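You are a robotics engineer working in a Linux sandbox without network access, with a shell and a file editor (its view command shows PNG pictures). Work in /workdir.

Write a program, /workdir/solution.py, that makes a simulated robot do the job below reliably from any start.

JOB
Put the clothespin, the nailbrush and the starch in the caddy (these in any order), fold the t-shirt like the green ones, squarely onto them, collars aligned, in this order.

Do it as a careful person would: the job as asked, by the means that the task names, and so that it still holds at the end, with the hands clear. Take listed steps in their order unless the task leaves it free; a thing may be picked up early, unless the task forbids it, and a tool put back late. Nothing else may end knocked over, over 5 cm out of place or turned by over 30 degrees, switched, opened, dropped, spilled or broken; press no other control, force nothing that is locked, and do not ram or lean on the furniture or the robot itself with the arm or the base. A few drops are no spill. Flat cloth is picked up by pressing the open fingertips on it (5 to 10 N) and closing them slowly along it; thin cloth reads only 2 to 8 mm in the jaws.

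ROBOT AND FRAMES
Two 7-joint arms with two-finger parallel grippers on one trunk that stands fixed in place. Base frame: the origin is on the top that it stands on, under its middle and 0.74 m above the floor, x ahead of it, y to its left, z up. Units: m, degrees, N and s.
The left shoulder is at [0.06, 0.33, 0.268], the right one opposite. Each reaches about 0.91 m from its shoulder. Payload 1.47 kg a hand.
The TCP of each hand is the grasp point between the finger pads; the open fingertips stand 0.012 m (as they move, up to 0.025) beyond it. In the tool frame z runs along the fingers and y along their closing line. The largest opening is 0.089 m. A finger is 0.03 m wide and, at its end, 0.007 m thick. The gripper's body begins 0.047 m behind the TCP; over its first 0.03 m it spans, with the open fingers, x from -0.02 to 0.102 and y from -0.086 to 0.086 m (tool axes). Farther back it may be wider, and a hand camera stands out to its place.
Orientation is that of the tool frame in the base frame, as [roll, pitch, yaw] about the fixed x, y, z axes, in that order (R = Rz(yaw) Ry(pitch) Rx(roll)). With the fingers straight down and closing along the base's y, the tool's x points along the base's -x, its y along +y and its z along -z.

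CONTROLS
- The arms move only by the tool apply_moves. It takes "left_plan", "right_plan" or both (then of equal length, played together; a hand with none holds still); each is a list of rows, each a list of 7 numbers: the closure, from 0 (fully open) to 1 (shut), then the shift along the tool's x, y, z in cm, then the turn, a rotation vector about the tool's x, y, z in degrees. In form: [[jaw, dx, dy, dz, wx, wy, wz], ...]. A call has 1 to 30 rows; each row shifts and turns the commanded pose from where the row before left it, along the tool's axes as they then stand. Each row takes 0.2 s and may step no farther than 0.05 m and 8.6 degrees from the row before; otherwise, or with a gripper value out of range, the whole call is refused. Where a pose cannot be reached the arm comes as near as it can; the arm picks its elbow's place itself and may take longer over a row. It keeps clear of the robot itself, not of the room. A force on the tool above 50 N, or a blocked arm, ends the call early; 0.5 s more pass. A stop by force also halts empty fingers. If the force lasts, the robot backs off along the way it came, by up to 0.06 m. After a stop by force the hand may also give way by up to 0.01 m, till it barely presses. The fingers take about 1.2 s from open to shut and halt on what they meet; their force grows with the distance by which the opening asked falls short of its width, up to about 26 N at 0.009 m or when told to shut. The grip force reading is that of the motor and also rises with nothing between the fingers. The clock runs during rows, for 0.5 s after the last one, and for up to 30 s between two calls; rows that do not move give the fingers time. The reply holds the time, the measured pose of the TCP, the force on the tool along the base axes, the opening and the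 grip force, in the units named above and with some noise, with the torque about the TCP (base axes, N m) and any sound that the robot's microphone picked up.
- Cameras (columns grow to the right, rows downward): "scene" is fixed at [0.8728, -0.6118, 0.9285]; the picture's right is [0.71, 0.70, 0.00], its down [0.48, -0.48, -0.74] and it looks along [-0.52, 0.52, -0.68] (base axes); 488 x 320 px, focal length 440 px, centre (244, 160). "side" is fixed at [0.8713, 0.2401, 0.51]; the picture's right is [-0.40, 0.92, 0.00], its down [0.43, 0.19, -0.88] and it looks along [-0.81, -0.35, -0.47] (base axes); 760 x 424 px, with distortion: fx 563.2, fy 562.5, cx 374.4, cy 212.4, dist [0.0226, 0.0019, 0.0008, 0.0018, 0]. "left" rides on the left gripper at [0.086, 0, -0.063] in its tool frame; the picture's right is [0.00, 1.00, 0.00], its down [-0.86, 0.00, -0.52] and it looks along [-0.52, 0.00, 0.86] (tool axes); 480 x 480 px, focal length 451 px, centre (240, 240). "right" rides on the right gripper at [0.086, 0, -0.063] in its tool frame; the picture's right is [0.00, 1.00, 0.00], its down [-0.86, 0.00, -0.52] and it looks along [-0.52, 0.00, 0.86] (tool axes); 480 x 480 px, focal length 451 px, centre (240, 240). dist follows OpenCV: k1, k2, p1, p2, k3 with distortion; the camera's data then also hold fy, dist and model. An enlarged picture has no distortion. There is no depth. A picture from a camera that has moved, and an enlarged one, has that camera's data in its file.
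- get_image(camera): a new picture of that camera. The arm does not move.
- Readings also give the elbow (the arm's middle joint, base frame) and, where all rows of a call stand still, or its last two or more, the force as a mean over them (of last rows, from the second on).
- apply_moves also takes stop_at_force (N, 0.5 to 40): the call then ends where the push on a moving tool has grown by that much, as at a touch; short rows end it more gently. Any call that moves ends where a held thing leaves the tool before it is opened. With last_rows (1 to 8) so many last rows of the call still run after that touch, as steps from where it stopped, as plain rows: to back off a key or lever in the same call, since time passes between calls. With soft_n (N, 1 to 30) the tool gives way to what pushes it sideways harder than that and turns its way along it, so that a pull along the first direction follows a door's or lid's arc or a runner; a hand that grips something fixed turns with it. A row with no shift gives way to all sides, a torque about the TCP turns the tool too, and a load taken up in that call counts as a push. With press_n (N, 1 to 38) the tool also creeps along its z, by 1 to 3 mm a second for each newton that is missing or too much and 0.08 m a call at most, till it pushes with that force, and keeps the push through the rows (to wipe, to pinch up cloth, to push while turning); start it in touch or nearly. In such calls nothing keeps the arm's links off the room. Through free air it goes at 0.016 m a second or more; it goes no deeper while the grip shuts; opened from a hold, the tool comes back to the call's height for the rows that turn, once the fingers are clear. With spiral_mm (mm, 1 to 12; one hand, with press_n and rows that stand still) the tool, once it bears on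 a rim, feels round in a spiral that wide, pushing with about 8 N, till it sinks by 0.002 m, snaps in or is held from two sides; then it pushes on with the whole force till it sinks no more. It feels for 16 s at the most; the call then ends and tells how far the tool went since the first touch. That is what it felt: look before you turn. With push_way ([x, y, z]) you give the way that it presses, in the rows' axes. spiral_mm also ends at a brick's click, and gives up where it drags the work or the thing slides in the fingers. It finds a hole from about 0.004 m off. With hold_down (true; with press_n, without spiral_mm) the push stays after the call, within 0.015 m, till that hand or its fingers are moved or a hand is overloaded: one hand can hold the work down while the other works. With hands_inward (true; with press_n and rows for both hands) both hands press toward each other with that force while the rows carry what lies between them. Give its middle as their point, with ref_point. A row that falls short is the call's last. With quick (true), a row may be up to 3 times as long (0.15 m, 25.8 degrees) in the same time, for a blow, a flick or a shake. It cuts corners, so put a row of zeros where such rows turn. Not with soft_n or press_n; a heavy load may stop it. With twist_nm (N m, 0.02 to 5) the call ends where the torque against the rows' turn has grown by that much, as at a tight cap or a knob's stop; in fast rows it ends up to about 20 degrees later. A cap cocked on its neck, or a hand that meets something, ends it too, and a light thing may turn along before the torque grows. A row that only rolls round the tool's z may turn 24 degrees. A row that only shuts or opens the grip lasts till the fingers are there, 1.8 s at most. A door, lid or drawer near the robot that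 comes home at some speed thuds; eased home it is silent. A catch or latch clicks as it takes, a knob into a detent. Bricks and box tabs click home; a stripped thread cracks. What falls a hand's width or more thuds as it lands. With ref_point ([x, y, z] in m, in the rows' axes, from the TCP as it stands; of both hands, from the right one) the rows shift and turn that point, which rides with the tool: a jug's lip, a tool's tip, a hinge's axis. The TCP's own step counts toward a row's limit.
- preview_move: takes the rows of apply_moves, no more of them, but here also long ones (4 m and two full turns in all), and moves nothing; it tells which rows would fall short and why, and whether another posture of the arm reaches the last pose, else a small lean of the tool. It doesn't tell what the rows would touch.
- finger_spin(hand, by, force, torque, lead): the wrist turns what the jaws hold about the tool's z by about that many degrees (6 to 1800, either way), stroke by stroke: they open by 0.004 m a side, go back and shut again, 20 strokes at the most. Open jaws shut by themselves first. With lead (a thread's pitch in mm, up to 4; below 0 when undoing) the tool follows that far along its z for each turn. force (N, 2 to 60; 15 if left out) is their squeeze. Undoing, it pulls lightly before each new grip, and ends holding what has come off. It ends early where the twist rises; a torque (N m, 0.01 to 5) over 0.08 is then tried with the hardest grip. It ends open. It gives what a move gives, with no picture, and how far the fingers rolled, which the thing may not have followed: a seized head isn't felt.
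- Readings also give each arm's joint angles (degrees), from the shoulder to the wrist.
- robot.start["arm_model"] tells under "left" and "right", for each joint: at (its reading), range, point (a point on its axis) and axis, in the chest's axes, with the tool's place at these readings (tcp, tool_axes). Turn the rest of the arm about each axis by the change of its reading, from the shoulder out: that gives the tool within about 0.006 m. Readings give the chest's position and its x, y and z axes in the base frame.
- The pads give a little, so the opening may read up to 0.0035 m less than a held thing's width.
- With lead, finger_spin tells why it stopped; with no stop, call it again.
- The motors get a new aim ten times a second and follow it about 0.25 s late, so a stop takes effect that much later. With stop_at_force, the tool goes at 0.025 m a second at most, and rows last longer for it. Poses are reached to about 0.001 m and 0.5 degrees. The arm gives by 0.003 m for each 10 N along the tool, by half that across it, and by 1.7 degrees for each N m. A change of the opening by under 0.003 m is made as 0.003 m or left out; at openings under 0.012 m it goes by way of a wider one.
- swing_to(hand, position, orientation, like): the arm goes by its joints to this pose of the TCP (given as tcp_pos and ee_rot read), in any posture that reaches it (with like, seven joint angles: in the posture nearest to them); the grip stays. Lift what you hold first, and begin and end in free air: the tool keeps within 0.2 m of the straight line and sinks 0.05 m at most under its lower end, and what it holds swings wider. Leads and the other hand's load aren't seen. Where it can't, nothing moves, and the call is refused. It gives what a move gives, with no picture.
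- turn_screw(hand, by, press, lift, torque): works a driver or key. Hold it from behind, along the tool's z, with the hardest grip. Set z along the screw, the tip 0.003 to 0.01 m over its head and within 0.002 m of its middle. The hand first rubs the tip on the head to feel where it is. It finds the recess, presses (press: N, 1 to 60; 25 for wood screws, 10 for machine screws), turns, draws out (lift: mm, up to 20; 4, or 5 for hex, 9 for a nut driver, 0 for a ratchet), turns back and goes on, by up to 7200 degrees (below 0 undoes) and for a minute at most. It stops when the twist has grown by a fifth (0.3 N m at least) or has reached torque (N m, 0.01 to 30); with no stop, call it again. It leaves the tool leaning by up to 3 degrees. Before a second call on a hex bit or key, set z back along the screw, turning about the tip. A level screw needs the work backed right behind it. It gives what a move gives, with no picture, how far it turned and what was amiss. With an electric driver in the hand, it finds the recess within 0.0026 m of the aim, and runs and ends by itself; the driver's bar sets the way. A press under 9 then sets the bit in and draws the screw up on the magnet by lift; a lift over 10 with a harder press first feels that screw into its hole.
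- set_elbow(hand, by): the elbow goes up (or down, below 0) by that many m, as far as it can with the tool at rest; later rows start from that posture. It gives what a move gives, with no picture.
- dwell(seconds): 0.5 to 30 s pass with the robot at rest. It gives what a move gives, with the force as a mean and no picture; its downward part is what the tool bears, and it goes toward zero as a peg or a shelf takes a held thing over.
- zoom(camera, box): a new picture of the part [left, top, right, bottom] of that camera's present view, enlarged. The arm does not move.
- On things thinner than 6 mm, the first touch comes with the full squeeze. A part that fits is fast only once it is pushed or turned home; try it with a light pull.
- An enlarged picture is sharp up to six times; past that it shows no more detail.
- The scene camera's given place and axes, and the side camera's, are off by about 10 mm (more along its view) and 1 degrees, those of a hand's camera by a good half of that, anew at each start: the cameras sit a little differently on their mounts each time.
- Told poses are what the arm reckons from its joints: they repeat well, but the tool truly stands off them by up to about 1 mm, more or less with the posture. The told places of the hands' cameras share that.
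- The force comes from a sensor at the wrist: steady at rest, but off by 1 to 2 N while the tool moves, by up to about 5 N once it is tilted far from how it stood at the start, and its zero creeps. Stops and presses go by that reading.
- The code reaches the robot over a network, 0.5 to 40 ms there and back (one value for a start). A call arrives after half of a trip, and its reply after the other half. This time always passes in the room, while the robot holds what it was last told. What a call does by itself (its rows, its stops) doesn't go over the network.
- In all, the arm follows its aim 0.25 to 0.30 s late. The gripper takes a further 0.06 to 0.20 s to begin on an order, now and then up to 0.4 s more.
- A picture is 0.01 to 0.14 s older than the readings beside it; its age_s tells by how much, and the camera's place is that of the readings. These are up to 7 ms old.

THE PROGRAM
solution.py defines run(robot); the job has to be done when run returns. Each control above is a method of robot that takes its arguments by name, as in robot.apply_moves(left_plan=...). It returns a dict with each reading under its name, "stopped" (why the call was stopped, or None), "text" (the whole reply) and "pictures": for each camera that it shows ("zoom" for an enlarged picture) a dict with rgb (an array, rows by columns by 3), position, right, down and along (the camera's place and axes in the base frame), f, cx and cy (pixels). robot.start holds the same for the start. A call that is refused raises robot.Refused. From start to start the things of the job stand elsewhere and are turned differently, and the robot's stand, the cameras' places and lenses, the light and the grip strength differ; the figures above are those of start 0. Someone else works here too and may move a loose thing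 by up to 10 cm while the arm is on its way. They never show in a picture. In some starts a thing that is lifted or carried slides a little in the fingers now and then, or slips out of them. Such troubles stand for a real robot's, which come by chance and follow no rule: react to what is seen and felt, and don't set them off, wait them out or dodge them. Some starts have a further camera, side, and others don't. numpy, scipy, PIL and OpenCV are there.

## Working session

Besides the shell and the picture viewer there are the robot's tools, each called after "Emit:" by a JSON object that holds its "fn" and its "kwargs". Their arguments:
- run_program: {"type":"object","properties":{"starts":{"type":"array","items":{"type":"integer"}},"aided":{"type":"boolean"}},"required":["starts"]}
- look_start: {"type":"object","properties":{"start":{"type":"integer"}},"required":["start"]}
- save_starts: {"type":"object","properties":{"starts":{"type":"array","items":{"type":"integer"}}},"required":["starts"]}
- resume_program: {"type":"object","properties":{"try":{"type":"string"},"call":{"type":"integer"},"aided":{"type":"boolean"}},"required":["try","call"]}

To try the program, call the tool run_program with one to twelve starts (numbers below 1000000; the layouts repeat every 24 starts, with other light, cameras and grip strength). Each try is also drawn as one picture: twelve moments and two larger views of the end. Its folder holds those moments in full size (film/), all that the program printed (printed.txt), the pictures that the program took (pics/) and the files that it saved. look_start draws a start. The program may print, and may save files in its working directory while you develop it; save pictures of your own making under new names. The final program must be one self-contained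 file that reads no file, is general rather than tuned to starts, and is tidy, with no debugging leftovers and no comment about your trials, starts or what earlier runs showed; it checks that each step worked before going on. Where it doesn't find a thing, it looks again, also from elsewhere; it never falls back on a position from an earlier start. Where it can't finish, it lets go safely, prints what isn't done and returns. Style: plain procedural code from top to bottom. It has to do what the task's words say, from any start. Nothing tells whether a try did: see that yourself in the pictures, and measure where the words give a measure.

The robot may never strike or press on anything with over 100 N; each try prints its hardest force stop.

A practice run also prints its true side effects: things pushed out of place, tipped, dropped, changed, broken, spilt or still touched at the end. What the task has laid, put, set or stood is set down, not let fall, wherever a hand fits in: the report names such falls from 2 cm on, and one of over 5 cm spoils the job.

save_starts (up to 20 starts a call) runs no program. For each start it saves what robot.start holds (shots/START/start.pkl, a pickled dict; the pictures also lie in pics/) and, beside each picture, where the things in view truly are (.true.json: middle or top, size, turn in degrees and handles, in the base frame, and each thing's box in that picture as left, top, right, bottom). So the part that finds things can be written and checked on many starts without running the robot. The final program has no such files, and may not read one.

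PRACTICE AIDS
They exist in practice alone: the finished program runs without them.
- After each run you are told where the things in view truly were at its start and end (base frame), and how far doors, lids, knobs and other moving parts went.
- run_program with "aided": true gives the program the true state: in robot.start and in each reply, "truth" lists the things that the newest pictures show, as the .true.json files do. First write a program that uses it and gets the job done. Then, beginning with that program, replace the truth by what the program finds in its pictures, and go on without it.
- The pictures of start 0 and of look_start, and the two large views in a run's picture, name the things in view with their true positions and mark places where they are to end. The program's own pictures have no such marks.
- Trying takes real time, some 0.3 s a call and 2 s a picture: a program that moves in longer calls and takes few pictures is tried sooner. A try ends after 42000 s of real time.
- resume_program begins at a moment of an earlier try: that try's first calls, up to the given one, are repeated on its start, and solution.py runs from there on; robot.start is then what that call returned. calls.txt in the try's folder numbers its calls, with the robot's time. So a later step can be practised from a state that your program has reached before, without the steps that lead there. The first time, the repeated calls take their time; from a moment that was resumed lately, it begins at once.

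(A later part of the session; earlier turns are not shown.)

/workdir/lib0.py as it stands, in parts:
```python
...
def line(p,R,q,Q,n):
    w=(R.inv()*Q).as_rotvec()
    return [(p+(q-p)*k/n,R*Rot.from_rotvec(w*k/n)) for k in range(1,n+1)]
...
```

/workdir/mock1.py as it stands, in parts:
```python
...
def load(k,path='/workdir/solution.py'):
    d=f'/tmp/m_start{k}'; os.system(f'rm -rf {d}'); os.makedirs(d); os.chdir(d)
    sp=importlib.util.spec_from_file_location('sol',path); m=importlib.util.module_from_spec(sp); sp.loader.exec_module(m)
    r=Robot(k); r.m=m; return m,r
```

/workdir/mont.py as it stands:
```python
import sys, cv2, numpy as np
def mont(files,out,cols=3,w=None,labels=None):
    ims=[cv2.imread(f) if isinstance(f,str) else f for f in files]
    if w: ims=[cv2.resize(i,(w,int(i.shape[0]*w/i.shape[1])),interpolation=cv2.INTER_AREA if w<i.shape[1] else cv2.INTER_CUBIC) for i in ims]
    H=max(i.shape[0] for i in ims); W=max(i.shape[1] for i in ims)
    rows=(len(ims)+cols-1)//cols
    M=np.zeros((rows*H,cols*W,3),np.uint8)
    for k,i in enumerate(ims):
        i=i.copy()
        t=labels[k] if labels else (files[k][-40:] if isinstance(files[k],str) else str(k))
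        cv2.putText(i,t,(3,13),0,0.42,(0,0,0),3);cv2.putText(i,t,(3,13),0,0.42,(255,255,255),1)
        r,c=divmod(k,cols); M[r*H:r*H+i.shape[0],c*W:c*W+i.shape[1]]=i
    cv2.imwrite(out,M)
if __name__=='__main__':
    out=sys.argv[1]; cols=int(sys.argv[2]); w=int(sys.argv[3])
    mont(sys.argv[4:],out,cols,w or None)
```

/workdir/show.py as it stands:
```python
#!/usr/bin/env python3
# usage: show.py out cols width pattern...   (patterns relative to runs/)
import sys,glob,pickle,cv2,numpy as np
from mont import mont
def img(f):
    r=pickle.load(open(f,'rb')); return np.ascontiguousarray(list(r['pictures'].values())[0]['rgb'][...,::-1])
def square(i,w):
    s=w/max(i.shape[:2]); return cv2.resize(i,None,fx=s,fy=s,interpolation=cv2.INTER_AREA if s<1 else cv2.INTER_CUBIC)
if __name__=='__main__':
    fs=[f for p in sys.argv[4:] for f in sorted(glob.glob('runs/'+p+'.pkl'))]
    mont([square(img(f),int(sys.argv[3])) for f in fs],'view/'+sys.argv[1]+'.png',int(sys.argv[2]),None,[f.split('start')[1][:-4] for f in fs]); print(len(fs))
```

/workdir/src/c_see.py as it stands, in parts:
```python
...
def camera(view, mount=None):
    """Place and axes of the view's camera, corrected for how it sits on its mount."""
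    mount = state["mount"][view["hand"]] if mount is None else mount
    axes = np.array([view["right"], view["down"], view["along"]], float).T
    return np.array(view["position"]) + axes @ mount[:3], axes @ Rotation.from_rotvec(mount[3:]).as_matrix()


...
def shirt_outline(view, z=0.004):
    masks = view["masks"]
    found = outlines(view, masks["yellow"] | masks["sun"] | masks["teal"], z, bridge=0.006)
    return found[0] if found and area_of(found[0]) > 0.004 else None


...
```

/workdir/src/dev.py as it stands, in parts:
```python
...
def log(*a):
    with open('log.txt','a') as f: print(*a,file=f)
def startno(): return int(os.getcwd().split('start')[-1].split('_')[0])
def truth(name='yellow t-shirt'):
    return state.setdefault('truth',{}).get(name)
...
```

```bash
cd /workdir && python3 - <<'E'
import pickle,glob,numpy as np
s=pickle.load(open('shots/0/start.pkl','rb'))
print(s['arm_model']['right'])
for st in (20,64,228):
    print(st)
    for f in sorted(glob.glob(f'runs/007_start{st}/*.pkl')):
        r=pickle.load(open(f,'rb'))['state']
        n=int(f.split('/')[-1][:2])
        if n in(1,3,5,7,9,11,14,15) or (n>32 and 'side' not in f): print(f.split('/')[-1][:18].ljust(18),*[f"{h[0]} {np.round(r[h+'_tcp_pos'],2)} {np.round(r[h+'_joint angles']).astype(int).tolist()}" for h in('left','right')])
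E
grep -B30 'tail' runs/007_start20/log.txt | tail -32 | cut -c1-200
```

```text
{'at': [80.84, -29.6, -48.34, 122.75, -22.11, 78.77, -139.03], 'range': [[-175.0, 175.0], [-116.0, 118.0], [-175.0, 175.0], [-3.0, 181.0], [-175.0, 175.0], [-95.0, 178.0], [-175.0, 175.0]], 'point': [[0.06, -0.33, 0.0], [0.06, -0.33, 0.0], [0.037, -0.4729, 0.2548], [0.0805, -0.4492, 0.272], [0.3637, -0.2416, 0.2759], [0.3637, -0.2416, 0.2759], [0.4211, -0.1917, 0.1789]], 'axis': [[0.0, 0.0, 1.0], [-0.9872, 0.1592, 0.0], [-0.0786, -0.4876, 0.8695], [-0.5527, 0.7472, 0.369], [0.7403, 0.6436, -0.1944], [-0.6562, 0.7546, -0.0003], [0.0004, 0.0, -1.0]], 'slides': [False, False, False, False, False, False, False], 'tcp': [0.4212, -0.1917, 0.0291], 'tool_axes': [[-1.0, -0.0007, -0.0004], [-0.0007, 1.0, 0.0], [0.0004, 0.0, -1.0]]}
20
01_survey_left.pkl l [0.38 0.59 0.48] [-24, 22, -48, 51, 39, 138, -140] r [ 0.38 -0.19  0.48] [57, -35, -33, 108, 9, 88, -63]
03_survey_left.pkl l [0.36 0.19 0.5 ] [9, -28, -5, 104, 29, 99, -79] r [ 0.38 -0.49  0.48] [64, -40, -66, 81, -5, 115, -90]
05_survey_left.pkl l [0.41 0.07 0.29] [12, -10, 22, 117, 4, 72, -57] r [ 0.38 -0.28  0.29] [4, -31, 4, 136, 2, 75, 97]
07_survey_left.pkl l [0.49 0.15 0.28] [2, -3, 20, 111, 1, 72, 22] r [ 0.46 -0.2   0.29] [20, -11, -1, 119, 0, 72, 18]
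09_survey_left.pkl l [0.41 0.23 0.29] [-11, -25, 22, 130, 9, 73, 97] r [ 0.38 -0.12  0.29] [37, -19, -3, 127, -1, 72, -56]
11_items_right.pkl l [0.4  0.45 0.24] [6, -23, -22, 135, -9, 67, -71] r [ 0.38 -0.19  0.48] [38, -30, -23, 107, 18, 91, -72]
14_items_right.pkl l [0.4  0.45 0.24] [6, -23, -22, 135, -9, 67, -71] r [ 0.47 -0.05  0.08] [39, 18, -5, 120, 2, 42, -53]
15_items_right.pkl l [0.4  0.45 0.24] [6, -23, -22, 136, -9, 67, -71] r [ 0.27 -0.21  0.08] [32, -32, -4, 172, -4, 39, 31]
33_items_right.pkl l [0.4  0.45 0.24] [6, -23, -22, 135, -9, 67, -71] r [ 0.38 -0.19  0.48] [91, -55, -42, 108, -16, 90, -39]
34_items_right.pkl l [0.4  0.45 0.24] [6, -23, -22, 135, -9, 67, -71] r [ 0.38 -0.19  0.48] [91, -55, -42, 107, -16, 90, -39]
35_items_right.pkl l [0.4  0.45 0.24] [6, -23, -22, 135, -9, 67, -71] r [ 0.42 -0.25  0.18] [72, -29, -55, 140, -27, 61, 9]
36_items_right.pkl l [0.4  0.45 0.24] [6, -23, -22, 136, -9, 67, -71] r [ 0.42 -0.25  0.08] [84, -14, -72, 148, -22, 38, 3]
37_items_right.pkl l [0.4  0.45 0.24] [6, -23, -22, 136, -9, 67, -71] r [ 0.38 -0.19  0.48] [90, -54, -42, 108, -16, 90, -40]
38_heap_left.pkl   l [0.35 0.17 0.52] [25, -29, -12, 102, 24, 98, -71] r [ 0.4  -0.45  0.25] [63, -58, -59, 131, -47, 89, -37]
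64
01_survey_left.pkl l [0.38 0.59 0.48] [-24, 22, -46, 52, 38, 138, -140] r [ 0.38 -0.19  0.48] [50, -33, -30, 108, 12, 89, -66]
03_survey_left.pkl l [0.36 0.19 0.5 ] [7, -28, -4, 104, 30, 100, -80] r [ 0.38 -0.49  0.48] [60, -34, -69, 81, 0, 115, -95]
05_survey_left.pkl l [0.33 0.07 0.28] [9, -24, 29, 128, 12, 74, -57] r [ 0.38 -0.28  0.29] [2, -31, 5, 136, 3, 75, 96]
07_survey_left.pkl l [0.41 0.15 0.29] [-14, -21, 35, 124, 12, 73, 16] r [ 0.46 -0.2   0.28] [18, -11, 0, 119, 0, 72, 18]
09_survey_left.pkl l [0.33 0.23 0.28] [-30, -50, 35, 139, 26, 85, 82] r [ 0.38 -0.12  0.28] [33, -18, 1, 126, 0, 72, -57]
11_items_right.pkl l [0.4  0.45 0.25] [-8, -22, -10, 135, -4, 67, -75] r [ 0.38 -0.19  0.48] [34, -28, -21, 107, 20, 92, -74]
14_items_right.pkl l [0.4  0.45 0.25] [-8, -22, -10, 135, -4, 67, -75] r [ 0.32 -0.07  0.09] [4, -6, 42, 148, 6, 36, 78]
15_items_right.pkl l [0.4  0.45 0.25] [-8, -22, -10, 135, -4, 67, -75] r [ 0.18 -0.21  0.09] [16, -43, 23, 174, 26, 63, 16]
33_items_right.pkl l [0.4  0.45 0.25] [-8, -22, -10, 135, -4, 67, -75] r [ 0.24 -0.18  0.08] [24, -23, 9, 164, 14, 52, 22]
34_items_right.pkl l [0.4  0.45 0.25] [-8, -22, -10, 135, -4, 67, -75] r [ 0.38 -0.19  0.48] [47, -31, -29, 107, 15, 90, -69]
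35_heap_left.pkl   l [0.35 0.17 0.52] [12, -28, -4, 101, 29, 100, -75] r [ 0.4  -0.45  0.25] [24, -29, -38, 135, -18, 69, -63]
36_tail_hangscene. l [0.4  0.45 0.25] [-6, -22, -11, 136, -4, 66, -75] r [0.38 0.21 0.58] [40, 10, 24, 66, -7, 63, -27]
38_tail_left.pkl   l [0.39 0.32 0.32] [6, -27, -21, 130, 21, 83, -106] r [ 0.31 -0.05  0.26] [31, -27, 10, 140, 19, 59, -58]
228
01_survey_left.pkl l [0.38 0.59 0.48] [-20, 23, -54, 52, 41, 139, -142] r [ 0.38 -0.19  0.48] [1, -26, 0, 106, 31, 98, -84]
03_survey_left.pkl l [0.36 0.19 0.5 ] [14, -28, -8, 104, 27, 99, -78] r [ 0.38 -0.49  0.48] [-8, -2, -35, 79, 25, 122, -123]
05_survey_left.pkl l [0.33 0.02 0.28] [17, -15, 28, 121, 8, 72, -48] r [ 0.38 -0.32  0.29] [-31, -35, 25, 136, 14, 77, 76]
07_survey_left.pkl l [0.41 0.1  0.29] [-2, -14, 32, 119, 7, 73, 27] r [ 0.46 -0.24  0.28] [-13, -14, 22, 121, 6, 72, 8]
09_survey_left.pkl l [0.33 0.18 0.28] [-15, -42, 33, 137, 22, 80, 97] r [ 0.38 -0.16  0.29] [6, -25, 18, 130, 8, 73, -70]
11_items_right.pkl l [0.4  0.45 0.25] [6, -23, -22, 135, -9, 67, -72] r [ 0.38 -0.19  0.48] [8, -26, -4, 106, 29, 96, -82]
14_items_right.pkl l [0.4  0.45 0.25] [6, -23, -22, 135, -9, 67, -71] r [ 0.38 -0.12  0.08] [-11, -2, 45, 145, 2, 36, 22]
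15_items_right.pkl l [0.4  0.45 0.25] [6, -24, -22, 135, -9, 67, -71] r [ 0.23 -0.26  0.09] [-11, -38, 33, 169, 26, 63, -2]
33_items_right.pkl l [0.4  0.45 0.25] [6, -23, -22, 135, -9, 67, -71] r [ 0.38 -0.19  0.48] [35, -29, -22, 107, 20, 92, -73]
34_heap_left.pkl   l [0.35 0.17 0.52] [25, -29, -12, 102, 24, 98, -70] r [ 0.4  -0.45  0.24] [15, -25, -30, 135, -13, 68, -68]
35_tail_hangscene. l [0.41 0.03 0.58] [16, 0, 24, 62, 0, 101, -50] r [ 0.4  -0.45  0.24] [14, -26, -30, 136, -13, 67, -68]
37_tail_right.pkl  l [0.34 0.3  0.26] [6, -40, -10, 146, 9, 74, -94] r [ 0.42 -0.06  0.32] [42, -18, -16, 126, 27, 59, -75]
38_lay1_heldscene. l [0.64 0.24 0.4 ] [11, 22, -10, 61, 14, 93, -100] r [ 0.54 -0.18  0.4 ] [31, 4, -19, 85, 10, 87, -65]
40_s1_left.pkl     l [0.35 0.17 0.52] [15, -27, -6, 101, 28, 100, -74] r [ 0.4  -0.45  0.25] [21, -27, -35, 135, -16, 69, -65]
41_c0_heldscene.pk l [0.63 0.09 0.54] [10, 12, 16, 64, -4, 72, 80] r [ 0.47 -0.16  0.55] [22, -1, 0, 66, 0, 106, -32]
43_c0_left.pkl     l [0.35 0.17 0.52] [52, -34, -26, 103, 13, 93, -60] r [ 0.4  -0.45  0.25] [2, -24, -19, 136, -9, 67, -72]
44_c1_heldscene.pk l [0.63 0.09 0.54] [12, 11, 13, 65, -4, 71, 80] r [ 0.47 -0.16  0.54] [16, -1, 6, 66, 0, 106, -33]
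46_c1_left.pkl     l [0.35 0.17 0.52] [59, -36, -29, 103, 9, 92, -56] r [ 0.4  -0.45  0.24] [-2, -22, -15, 136, -6, 66, -74]
47_foldb_left.pkl  l [0.35 0.17 0.52] [61, -37, -30, 103, 8, 92, -55] r [ 0.4  -0.45  0.25] [8, -24, -24, 135, -10, 67, -71]
48_cross_midscene. l [0.19 0.18 0.04] [64, -31, -17, 180, -28, 36, -60] r [0.32 0.14 0.04] [39, 33, 20, 108, 5, 45, 71]
50_cross_left.pkl  l [0.35 0.28 0.4 ] [58, -56, -41, 125, -6, 88, -63] r [ 0.4  -0.45  0.25] [7, -24, -23, 135, -10, 67, -71]
51_move_left.pkl   l [ 0.2  -0.01  0.03] [47, 19, 28, 131, -26, 57, 77] r [ 0.45 -0.14  0.3 ] [31, -16, -17, 126, 28, 64, -87]
52_move_hangscene. l [0.29 0.29 0.48] [30, -39, -10, 107, -7, 111, 3] r [ 0.45 -0.14  0.3 ] [31, -16, -17, 126, 28, 64, -87]
54_move_left.pkl   l [0.29 0.29 0.48] [30, -39, -10, 107, -7, 111, 3] r [ 0.45 -0.14  0.3 ] [31, -16, -17, 126, 28, 64, -87]
56_end_left.pkl    l [0.3  0.59 0.35] [-20, -3, -38, 100, 15, 109, -146] r [ 0.45 -0.14  0.3 ] [31, -16, -17, 126, 28, 64, -87]
  [items] rows 1 t 41.4 real 5 r [0.534, -0.164, 0.037] [244, 0, 0] F[-0.1, -0.2, 0.1] o0.0425 g0.1 e0.17 
  [items] rows 1 t 43.3 real 5 r [0.533, -0.165, 0.003] [244, 0, 0] F[0.1, 0.0, 0.2] o0.0425 g0.0 e0.19 
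  [items] rows 1 t 44.6 real 5 r [0.533, -0.164, 0.003] [244, 0, 0] F[0.1, 0.0, 0.1] o0.0209 g28.1 e0.19 
  [items] rows 3 t 45.7 real 6 r [0.533, -0.164, 0.103] [244, 0, 0] F[-0.1, -0.1, -0.2] o0.0209 g27.7 e0.15 
  [items] rows 8 t 47.9 real 11 r [0.278, -0.158, 0.107] [180, 0, 0] F[0.0, 0.1, -0.2] o0.0209 g27.6 e0.03 
  [items] rows 2 t 48.8 real 4 r [0.277, -0.157, 0.058] [180, 0, 0] F[0.0, -0.2, 0.1] o0.0209 g28.6 e0.05 
  [items] rows 2 t 51.8 real 17 r [0.278, -0.158, 0.007] [180, 0, 0] F[0.1, 0.1, 0.4] o0.0209 g28.5 e0.08 stopped in row 2 (right hand): the force on the tool changed by as much as was asked; the comm
  [items] rows 5 t 53.7 real 8 r [0.277, -0.158, 0.107] [180, 0, 0] F[0.1, 0.1, 0.1] o0.0295 g0.0 e0.02 
  [items] rows 7 t 55.8 real 7 r [0.381, -0.178, 0.46] [270, 0, 31] F[0.4, -0.1, -0.2] o0.0887 g0.0 e0.12 
  [items] rows 1 t 56.5 real 4 r [0.38, -0.178, 0.46] [270, 0, 31] F[0.2, -0.2, -0.4] o0.0887 g0.1 e0.12 
  [items] rows 5 t 58.9 real 10 r [0.422, -0.248, 0.16] [206, 0, 0] F[0.0, 0.0, 0.2] o0.0857 g0.0 e0.07 
  [items] rows 1 t 59.9 real 6 r [0.419, -0.246, 0.06] [206, 0, 0] F[0.1, 0.3, 0.1] o0.0857 g0.1 e0.11 
  [items] rows 5 t 61.4 real 8 r [0.379, -0.179, 0.46] [270, 0, 31] F[0.5, -0.1, -0.4] o0.0887 g0.0 e0.11 
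  [items] rows 1 t 63.0 real 5 r [0.379, -0.178, 0.46] [270, 0, 31] F[0.4, -0.1, -0.1] o0.0887 g0.1 e0.11 
  [items] rows 5 t 64.7 real 5 r [0.423, -0.248, 0.16] [206, 0, 0] F[0.0, 0.1, -0.1] o0.0857 g0.1 e0.07 
  [items] rows 1 t 65.5 real 4 r [0.419, -0.246, 0.061] [207, 0, 0] F[-0.3, 0.2, -0.1] o0.0857 g0.0 e0.11 
  [items] rows 5 t 67.2 real 5 r [0.378, -0.178, 0.46] [270, 1, 31] F[0.1, 0.0, -0.1] o0.0887 g0.1 e0.10 
  [items] rows 1 t 68.0 real 3 r [0.38, -0.178, 0.46] [270, 0, 31] F[0.3, -0.2, -0.1] o0.0887 g0.0 e0.11 
  [items] rows 5 t 70.4 real 8 r [0.422, -0.247, 0.16] [206, 0, 0] F[0.0, -0.1, 0.3] o0.0857 g0.1 e0.07 
  [items] rows 1 t 72.1 real 7 r [0.417, -0.248, 0.06] [206, 0, 0] F[0.1, 0.1, 0.3] o0.0857 g0.0 e0.11 
  [items] rows 5 t 73.7 real 5 r [0.381, -0.179, 0.46] [270, 0, 31] F[0.8, -0.3, -0.2] o0.0887 g0.0 e0.10 
  [items] rows 1 t 74.5 real 2 r [0.38, -0.178, 0.46] [270, 0, 31] F[0.4, -0.1, -0.3] o0.0887 g0.0 e0.10 
  [items] rows 5 t 76.8 real 6 r [0.42, -0.247, 0.16] [206, 0, 0] F[0.1, 0.0, 0.0] o0.0857 g0.0 e0.07 
  [items] rows 1 t 78.4 real 6 r [0.417, -0.246, 0.059] [207, 0, 0] F[0.2, 0.0, 0.3] o0.0857 g0.1 e0.10 
  [items] rows 5 t 80.0 real 7 r [0.381, -0.178, 0.461] [270, 0, 31] F[0.3, 0.4, 0.1] o0.0887 g0.1 e0.10 
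  [heap] rows 4 t 82.2 real 8 l [0.35, 0.159, 0.501] [90, 0, -31] F[-0.2, 0.1, -0.4] o0.0887 g0.2 e-0.02 r [0.401, -0.449, 0.221] [240, 0, 0] F[-0.1, -0.1, 0.3] o0.0887 g0.1 e-0.01 
truth ([[0.397, 0.126, 0.001], [0.413, 0.145, 0.001], [0.384, 0.21, 0.001], [0.471, 0.124, 0.007]], [0.337, 0.17, 0.01], 0.23, 0.068)
first pinch [0.46276024 0.04657498] [-0.63022376  0.77641356]
  [tail] rows 4 t 84.5 real 9 l [0.401, 0.448, 0.221] [120, 0, 0] F[0.1, 0.1, -0.1] o0.0887 g0.1 e-0.01 r [0.453, 0.059, 0.131] [309, 0, 0] F[0.0, -0.1, 0.3] o0.034 g0.1 e0.30 
  [tail] rows 3 t 86.4 real 60 r [0.453, 0.058, 0.013] [309, 0, 0] F[0.0, 0.1, 0.3] o0.034 g0.0 e0.32 
  [tail] rows 3 t 92.4 real 560 r [0.453, 0.059, 0.002] [309, 0, 0] F[-0.7, -0.1, 5.8] o0.004 g6.0 e0.33 
  [tail] rows 7 t 95.1 real 127 r [0.443, 0.203, 0.487] [277, 21, 31] F[0.8, 0.2, -0.2] o0.0036 g5.4 e0.22  right hand out of reach, approached as far as the arm can: row 7 (row 7: joint 1 at its end 
```

```bash
cd /workdir && grep -h 'first pinch\|tail tip\|^truth\|^span' runs/007_start156/log.txt | cut -c1-200; ls -d runs/006*; ls runs/006_start20 | tr '\n' ' '; sed -n '/^def run/,$p' runs/006_start20/solution.py | head -70
```

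```text
truth ([[0.253, 0.026, 0.001], [0.261, 0.05, 0.001], [0.21, 0.099, 0.001], [0.324, 0.052, 0.007]], [0.181, 0.045, 0.01], 0.23, 0.068)
first pinch [ 0.34143028 -0.02706561] [-0.81719128  0.57636656]
tail tip [0.40108955 0.19799648] [-0.06857454 -0.997646  ] [[0.347, -0.06, 0.002], [0.452, 0.108, 0.002], [0.38, 0.174, 0.001], [0.313, -0.029, 0.168]]
span 0.3850000000000001 1.019383352101237
truth ([[0.464, -0.105, 0.002], [0.519, 0.208, 0.003], [0.329, 0.319, 0.008], [0.238, -0.073, 0.001]], [0.38, 0.074, 0.002], 0.65, 0.028)
truth ([[0.378, 0.256, 0.005], [0.368, 0.257, 0.002], [0.304, -0.034, 0.001], [0.298, 0.016, 0.013]], [0.198, 0.059, 0.011], 0.38, 0.059)
truth ([[0.283, 0.309, 0.014], [0.317, 0.278, 0.016], [0.041, 0.132, 0.017], [0.17, 0.122, 0.048]], [0.132, 0.083, 0.031], 0.29, 0.071)
runs/006_start116
runs/006_start140
runs/006_start164
runs/006_start188
runs/006_start20
runs/006_start212
runs/006_start236
runs/006_start260
runs/006_start284
runs/006_start44
runs/006_start68
runs/006_start92
01_start_scene.pkl 02_pinch_left.pkl 03_pinch_right.pkl 04_held_scene.pkl 05_held_scene.pkl 06_held_side.pkl 07_held_left.pkl 08_held_right.pkl 09_flat_left.pkl 10_flatq0_left.pkl 11_flatq1_left.pkl 12_flatq2_left.pkl 13_flatq3_left.pkl 14_flatq4_left.pkl 15_flat_scene.pkl 16_flat_side.pkl calls.txt film film.png log.txt pics printed.txt solution.py def run(robot):
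    note(robot.start); k=(startno()-20)//24%12
    t=truth(robot,'start'); c=np.array(t['centre'][:2]); u=np.array(t['own_corners'][3][:2])-c; u/=np.linalg.norm(u); v=np.array([-u[1],u[0]]); a=np.degrees(np.arctan2(u[1],u[0]))
    def at(uv,z): return [*(c+uv[0]*u+uv[1]*v),z]
    if k<6:
        ru,lu,lz,force,ry=[((0.078,-0.066),(-0.08,0.045),0.055,5,90),((0.078,-0.066),(-0.08,0.045),0.055,2,135),((0.078,-0.066),(-0.08,0.045),0.045,0,45),
                   ((0.078,-0.066),(-0.02,0.088),0.05,4,90),((0.078,-0.066),(0.052,0.055),0.05,4,90),((0.074,-0.03),(-0.092,0.04),0.05,4,90)][k]
        R=P('right',at(ru,0.036),a+ry,J); L=P('left',at(lu,lz),a+(270 if k in(3,4) else 225),J)
        play(robot,dict(left=W(P('left',[0.36,0.35,0.3],L[3],J)),right=W(R,z=0.2,y=R[1]-0.1)),dict(left=W(L,z=0.16,y=L[1]+0.04),right=W(R,z=0.16)),quick=True)
        if k==4:
            play(robot,dict(left=W(L,z=0.16,y=L[1]+0.08),right=R)); press_close(robot,['right'],6)
            play(robot,dict(right=W(R,y=R[1]-0.04,z=0.05,jaw=1,ly=25)),dict(left=W(L,z=0.12)),dict(left=L)); press_close(robot,['left'],force)
        else:
            play(robot,dict(left=L,right=R))
            if force in(5,4): press_close(robot,HANDS,force)
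            else:
                press_close(robot,['right'],6)
                if force: press_close(robot,['left'],force)
                else: play(robot,dict(left=W(L,jaw=1)),tag='close')
        shot(robot,'left','pinch'); shot(robot,'right','pinch')
        stretch_and_lay(robot,0.22,0.55)
    else:
        uv,z,ly=[((0.078,-0.066),0.036,90),((0.078,-0.066),0.036,135),((-0.108,0.045),0.04,90),((0.0,-0.095),0.07,180),((0.076,0.027),0.04,90),((0.0,0.085),0.04,180)][k-6]
        L=P('left',at(uv,z),a+ly,J)
        Rl=eye('right',[0.36,-0.36,0.33],90,(0,45))
        play(robot,dict(left=W(L,z=0.16),right=Rl),quick=True)
        play(robot,dict(left=L)); press_close(robot,['left'],6 if k!=9 else 2)
        shot(robot,'left','pinch')
        play(robot,dict(left=W(L,z=0.2,jaw=1)),dict(left=P('left',[0.4,0.13,0.66],L[3],1,(30,-20))),dict(n=3),tag='hang')
        t=truth(robot,'hang'); shot(robot,'right','hang'); both_views(robot,'hang',[0.4,0.13,0.33],0.38)
        C=np.array(t['own_corners']); i=C[:,2].argmin()
        top=now('left'); zt=top[2]-C[i,2]
        play(robot,dict(left=W(top,y=0.17,z=zt-0.02,lx=15,ly=-10)),dict(left=W(top,y=0.33,z=zt-0.16,lx=0,ly=0),right=eye('right',[0.4,0.0,0.33],90,(0,-10),J)),tag='tail')
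        t=truth(robot,'tail'); shot(robot,'right','tail'); q=np.array(t['own_corners'][i]); w=now('left')[:2]-q[:2]; w/=np.linalg.norm(w)
        R=P('right',[*(q[:2]+0.012*w),0.033],90 if k%2 else 180,J)
        play(robot,dict(right=W(R,z=0.1)),dict(right=R)); press_close(robot,['right'],6); shot(robot,'right','pinch')
        if k>6:
            L=now('left')
            play(robot,dict(left=W(L,jaw=0.3),right=W(R,z=0.1,jaw=1)),dict(right=P('right',[0.4,0.13,0.66],R[3],1,(35,45)),left=eye('left',[0.4,0.58,0.33],270,(0,-45))),dict(n=3),tag='hang2')
            t=truth(robot,'hang2'); shot(robot,'left','hang2'); both_views(robot,'hang2',[0.4,0.13,0.33],0.38)
            C=np.array(t['own_corners']); i=C[:,2].argmin()
            top=now('right'); zt=top[2]-C[i,2]
            play(robot,dict(right=W(top,y=0.1,z=zt-0.02,lx=25,ly=30)),dict(right=W(top,y=-0.04,z=zt-0.16,lx=0,ly=0),left=eye('left',[0.4,0.3,0.33],270,(0,10),J)),tag='tail2')
            t=truth(robot,'tail2'); shot(robot,'left','tail2'); q=np.array(t['own_corners'][i]); w=now('right')[:2]-q[:2]; w/=np.linalg.norm(w)
            L=P('left',[*(q[:2]+0.012*w),0.033],270 if k%2 else 180,J)
            play(robot,dict(left=W(L,z=0.1)),dict(left=L)); press_close(robot,['left'],6); shot(robot,'left','pinch')
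        stretch_and_lay(robot,min(0.45,zt-0.08),zt+0.02)
```

```bash
cd /workdir && ./show.py a 6 320 '006_*/*_flat_left'
```

```text
12
```

View /workdir/view/a.png

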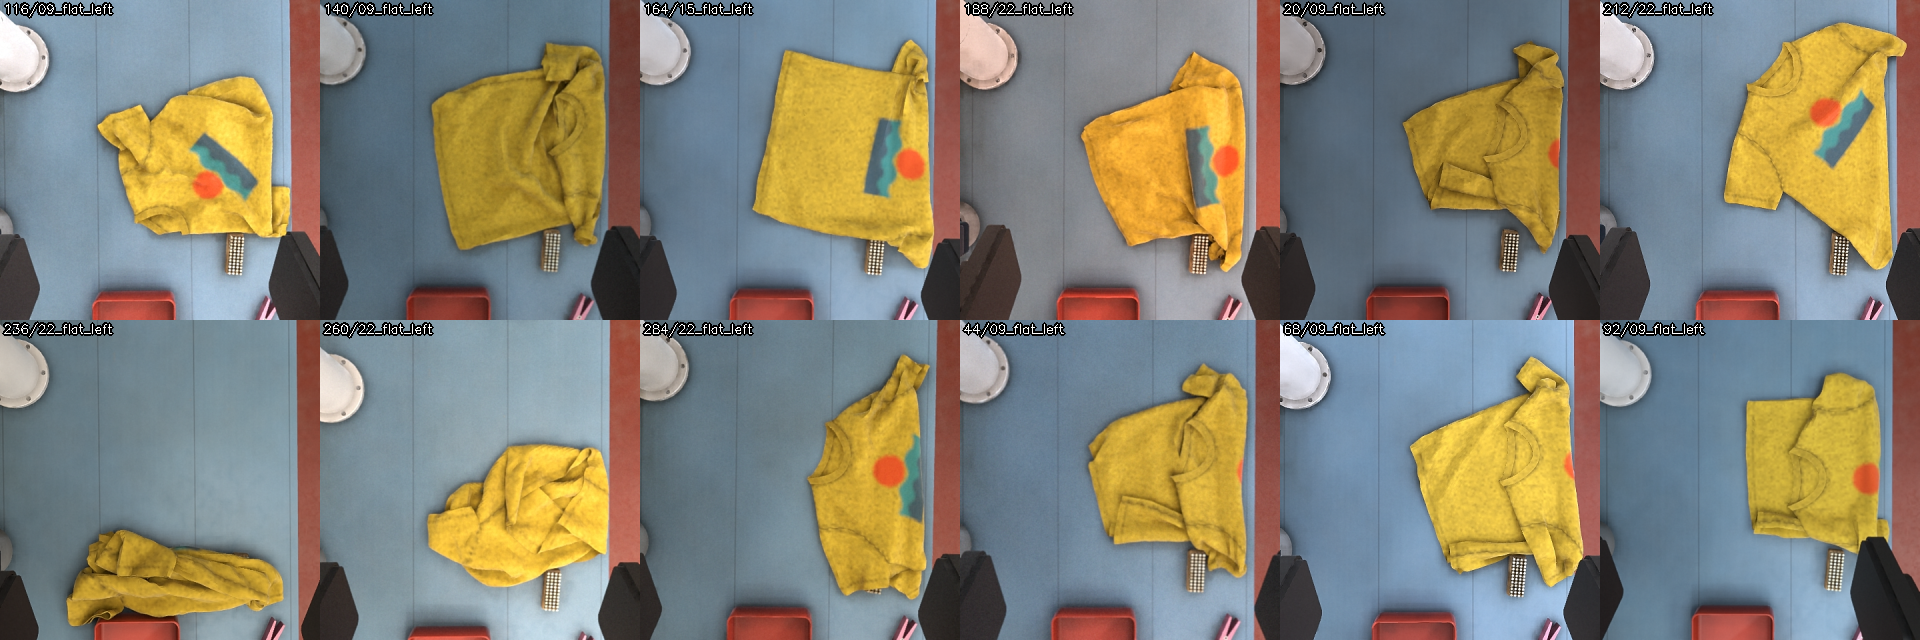

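```bash
cd /workdir && ./show.py a 4 480 '007_start36/40*' '007_start156/40*' '007_start92/44*' '007_start136/37*' '006_start20/1[0-3]*' '006_start212/2[3-6]*'
```

```text
12
```

View /workdir/view/a.png

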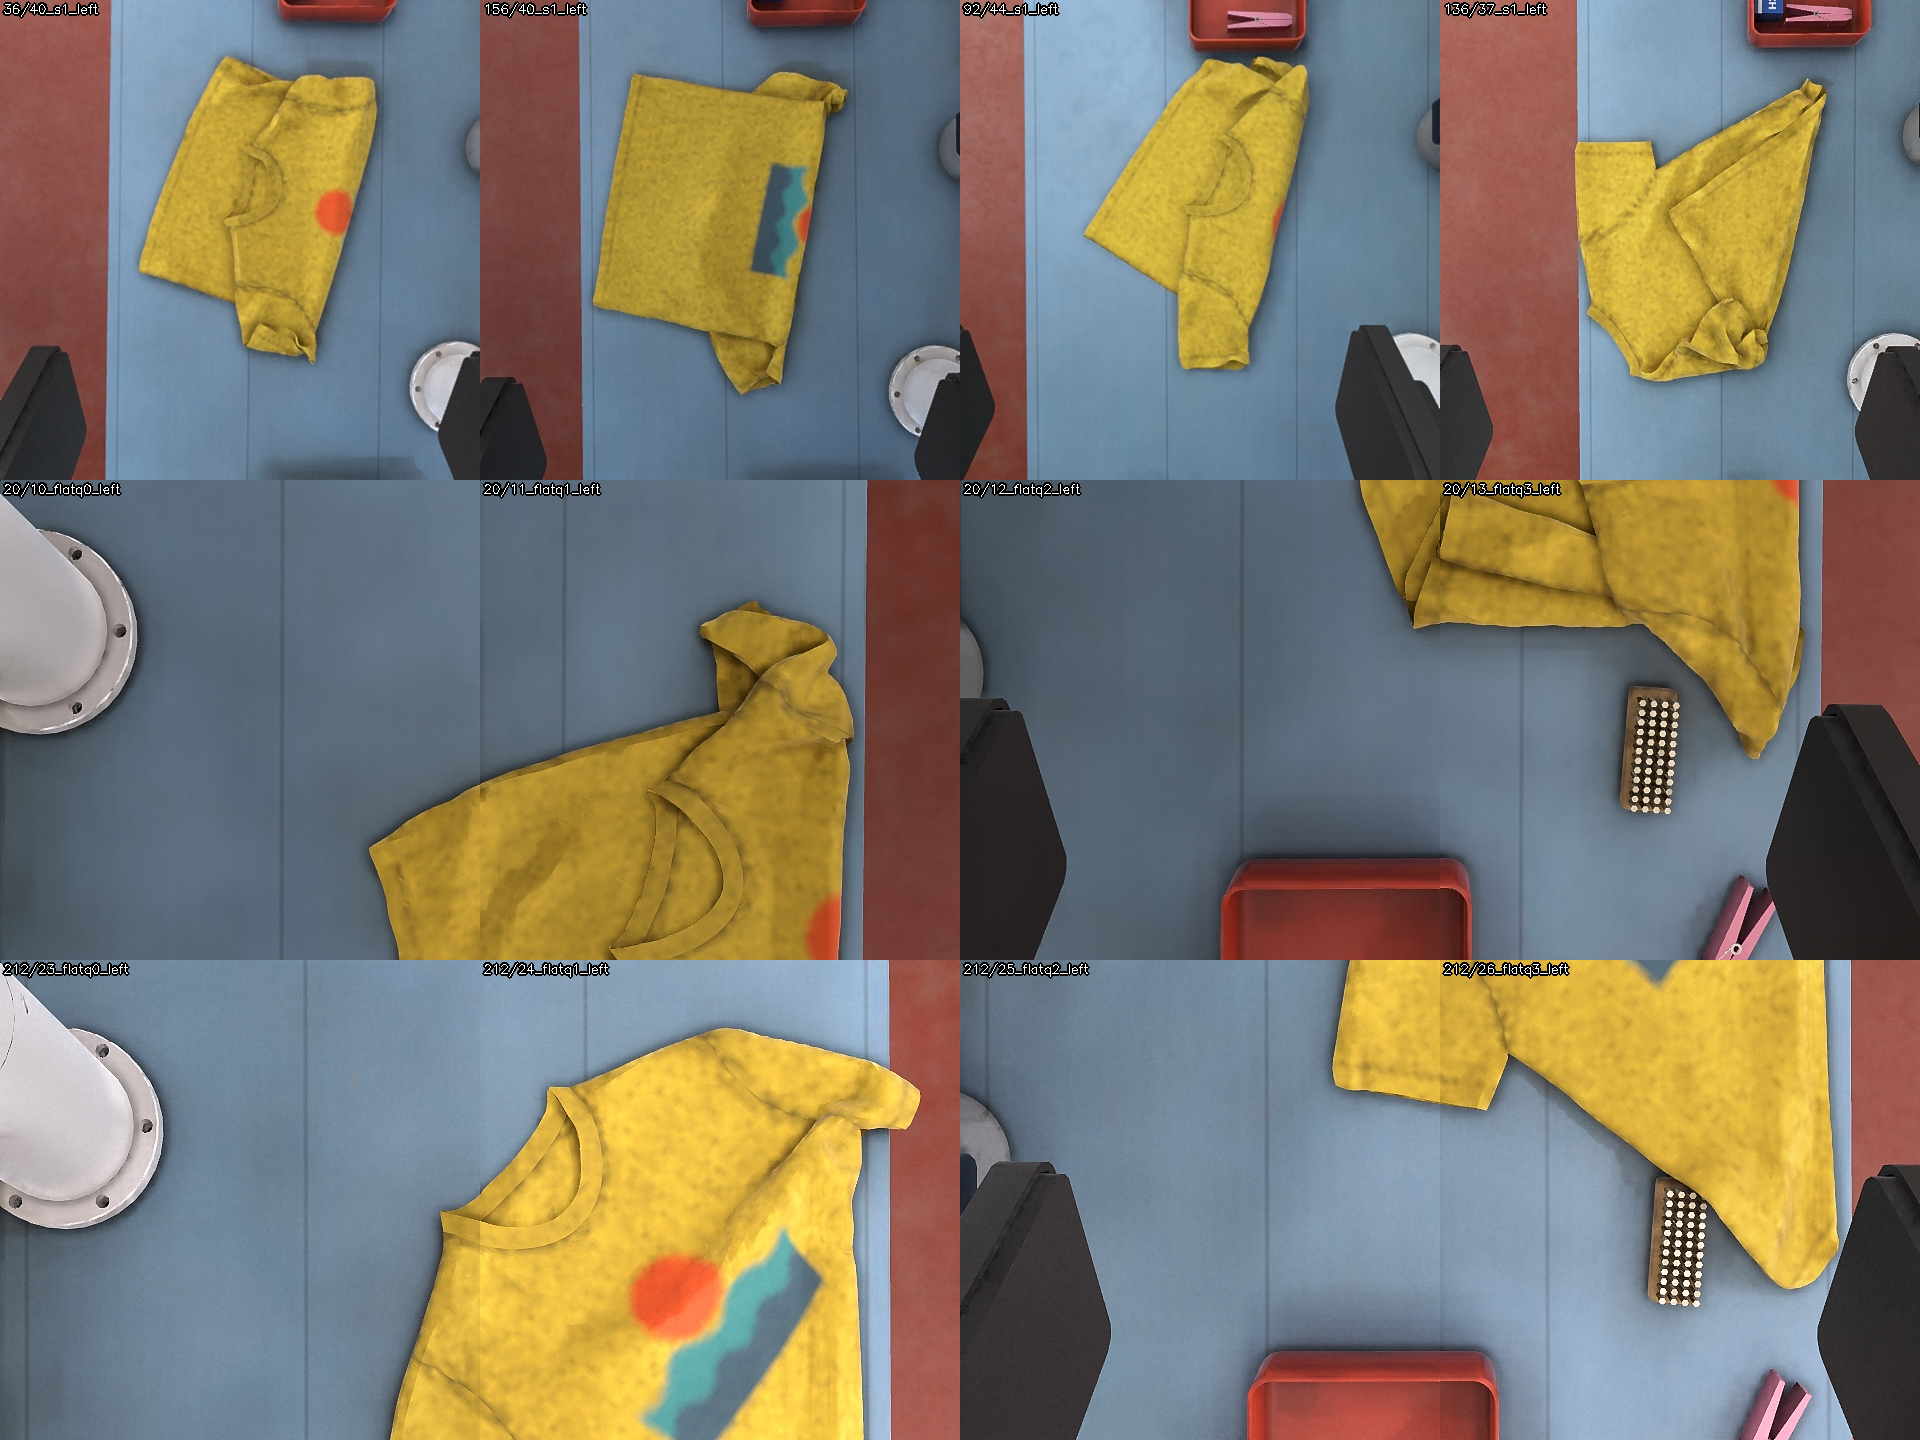

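```bash
cd /workdir && cat > off.py <<'E'
# offline access to the program's functions
import pickle,glob,sys,numpy as np,cv2
def prog(*parts):
    ns={}; exec(''.join(open('/workdir/src/'+p).read() for p in parts),ns); ns['log']=lambda *a:None; return ns
def viewof(ns,f):
    r=pickle.load(open(f,'rb')); k,p=list(r['pictures'].items())[0]; h='left' if f.endswith('left.pkl') else 'right'
    ns['state']['mount']=r.get('mount') or {x:np.zeros(6) for x in('left','right')}
    v=dict(p,hand=h); v['masks']=ns['colour_masks'](v['rgb']); v['truth']={t['name']:t for t in r.get('truth') or []}; return v
E
cat > /tmp/st.py <<'E'
import sys; sys.path.insert(0,'/workdir')
from off import *
from scipy.ndimage import gaussian_filter1d, uniform_filter1d
ns=prog('a_head.py','b_move.py','c_see.py'); globals().update(ns)
fs=sorted(glob.glob('runs/007*/*_s1_left.pkl')+glob.glob('runs/007*/*_c?_left.pkl')+glob.glob('runs/006*/*_flat_left.pkl'))
rows=[]
for f in fs:
    v=viewof(ns,f); o=shirt_outline(v)
    if cv2.contourArea(np.float32(o),True)<0: o=o[::-1]
    o=gaussian_filter1d(o,1.5,axis=0,mode='wrap'); s=np.r_[0,np.cumsum(np.linalg.norm(np.diff(o,axis=0),axis=1))]; t=np.arange(0,s[-1],0.001); o=np.c_[np.interp(t,s,o[:,0]),np.interp(t,s,o[:,1])]
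    T=np.roll(o,-12,0)-np.roll(o,12,0); T/=np.linalg.norm(T,axis=1)[:,None]; N=np.c_[-T[:,1],T[:,0]]
    P=o[None]+np.arange(0,0.03,0.001)[:,None,None]*N[None]
    place,axes=camera(v); d=(np.dstack([P,np.full(P.shape[:2],0.004)])-place)@axes; px=d[...,:2]/d[...,2:]*v['f']+239.5
    g=cv2.remap(np.log(np.float32(v['rgb'][...,0])+5),px[...,0].astype('f4'),px[...,1].astype('f4'),cv2.INTER_CUBIC)
    ga=uniform_filter1d(g,60,axis=1,mode='wrap')
    sc=np.max([np.minimum(ga[k-5:k-3].mean(0),ga[k+4:k+6].mean(0))-ga[k-1:k+2].mean(0) for k in (10,11,12,13)],0)
    im=np.zeros((78,1900,3),'u1'); n=min(1900,g.shape[1]); im[:30,:n]=np.clip(128+(g-np.median(g))*400,0,255)[:,:n,None]
    cv2.line(im,(0,70-12),(1900,70-12),(80,80,80),1)
    cv2.polylines(im,[np.int32(np.c_[np.arange(n),70-np.clip(sc[:n],-0.02,0.1)*400])],False,(0,255,0),1)
    tr=v['truth'].get('yellow t-shirt')
    for i,c in enumerate(tr['own_corners']):
        dd=np.linalg.norm(o-c[:2],axis=1)
        if dd.min()<0.02: cv2.putText(im,'HHCC'[i],(int(dd.argmin())-5,45),0,0.5,(0,0,255),2)
    cv2.putText(im,f.split('start')[1][:10],(1790,70),0,0.4,(255,255,255),1); rows.append(im)
cv2.imwrite('view/a.png',np.vstack(rows))
E
python3 /tmp/st.py
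```

```text
(no output)
```

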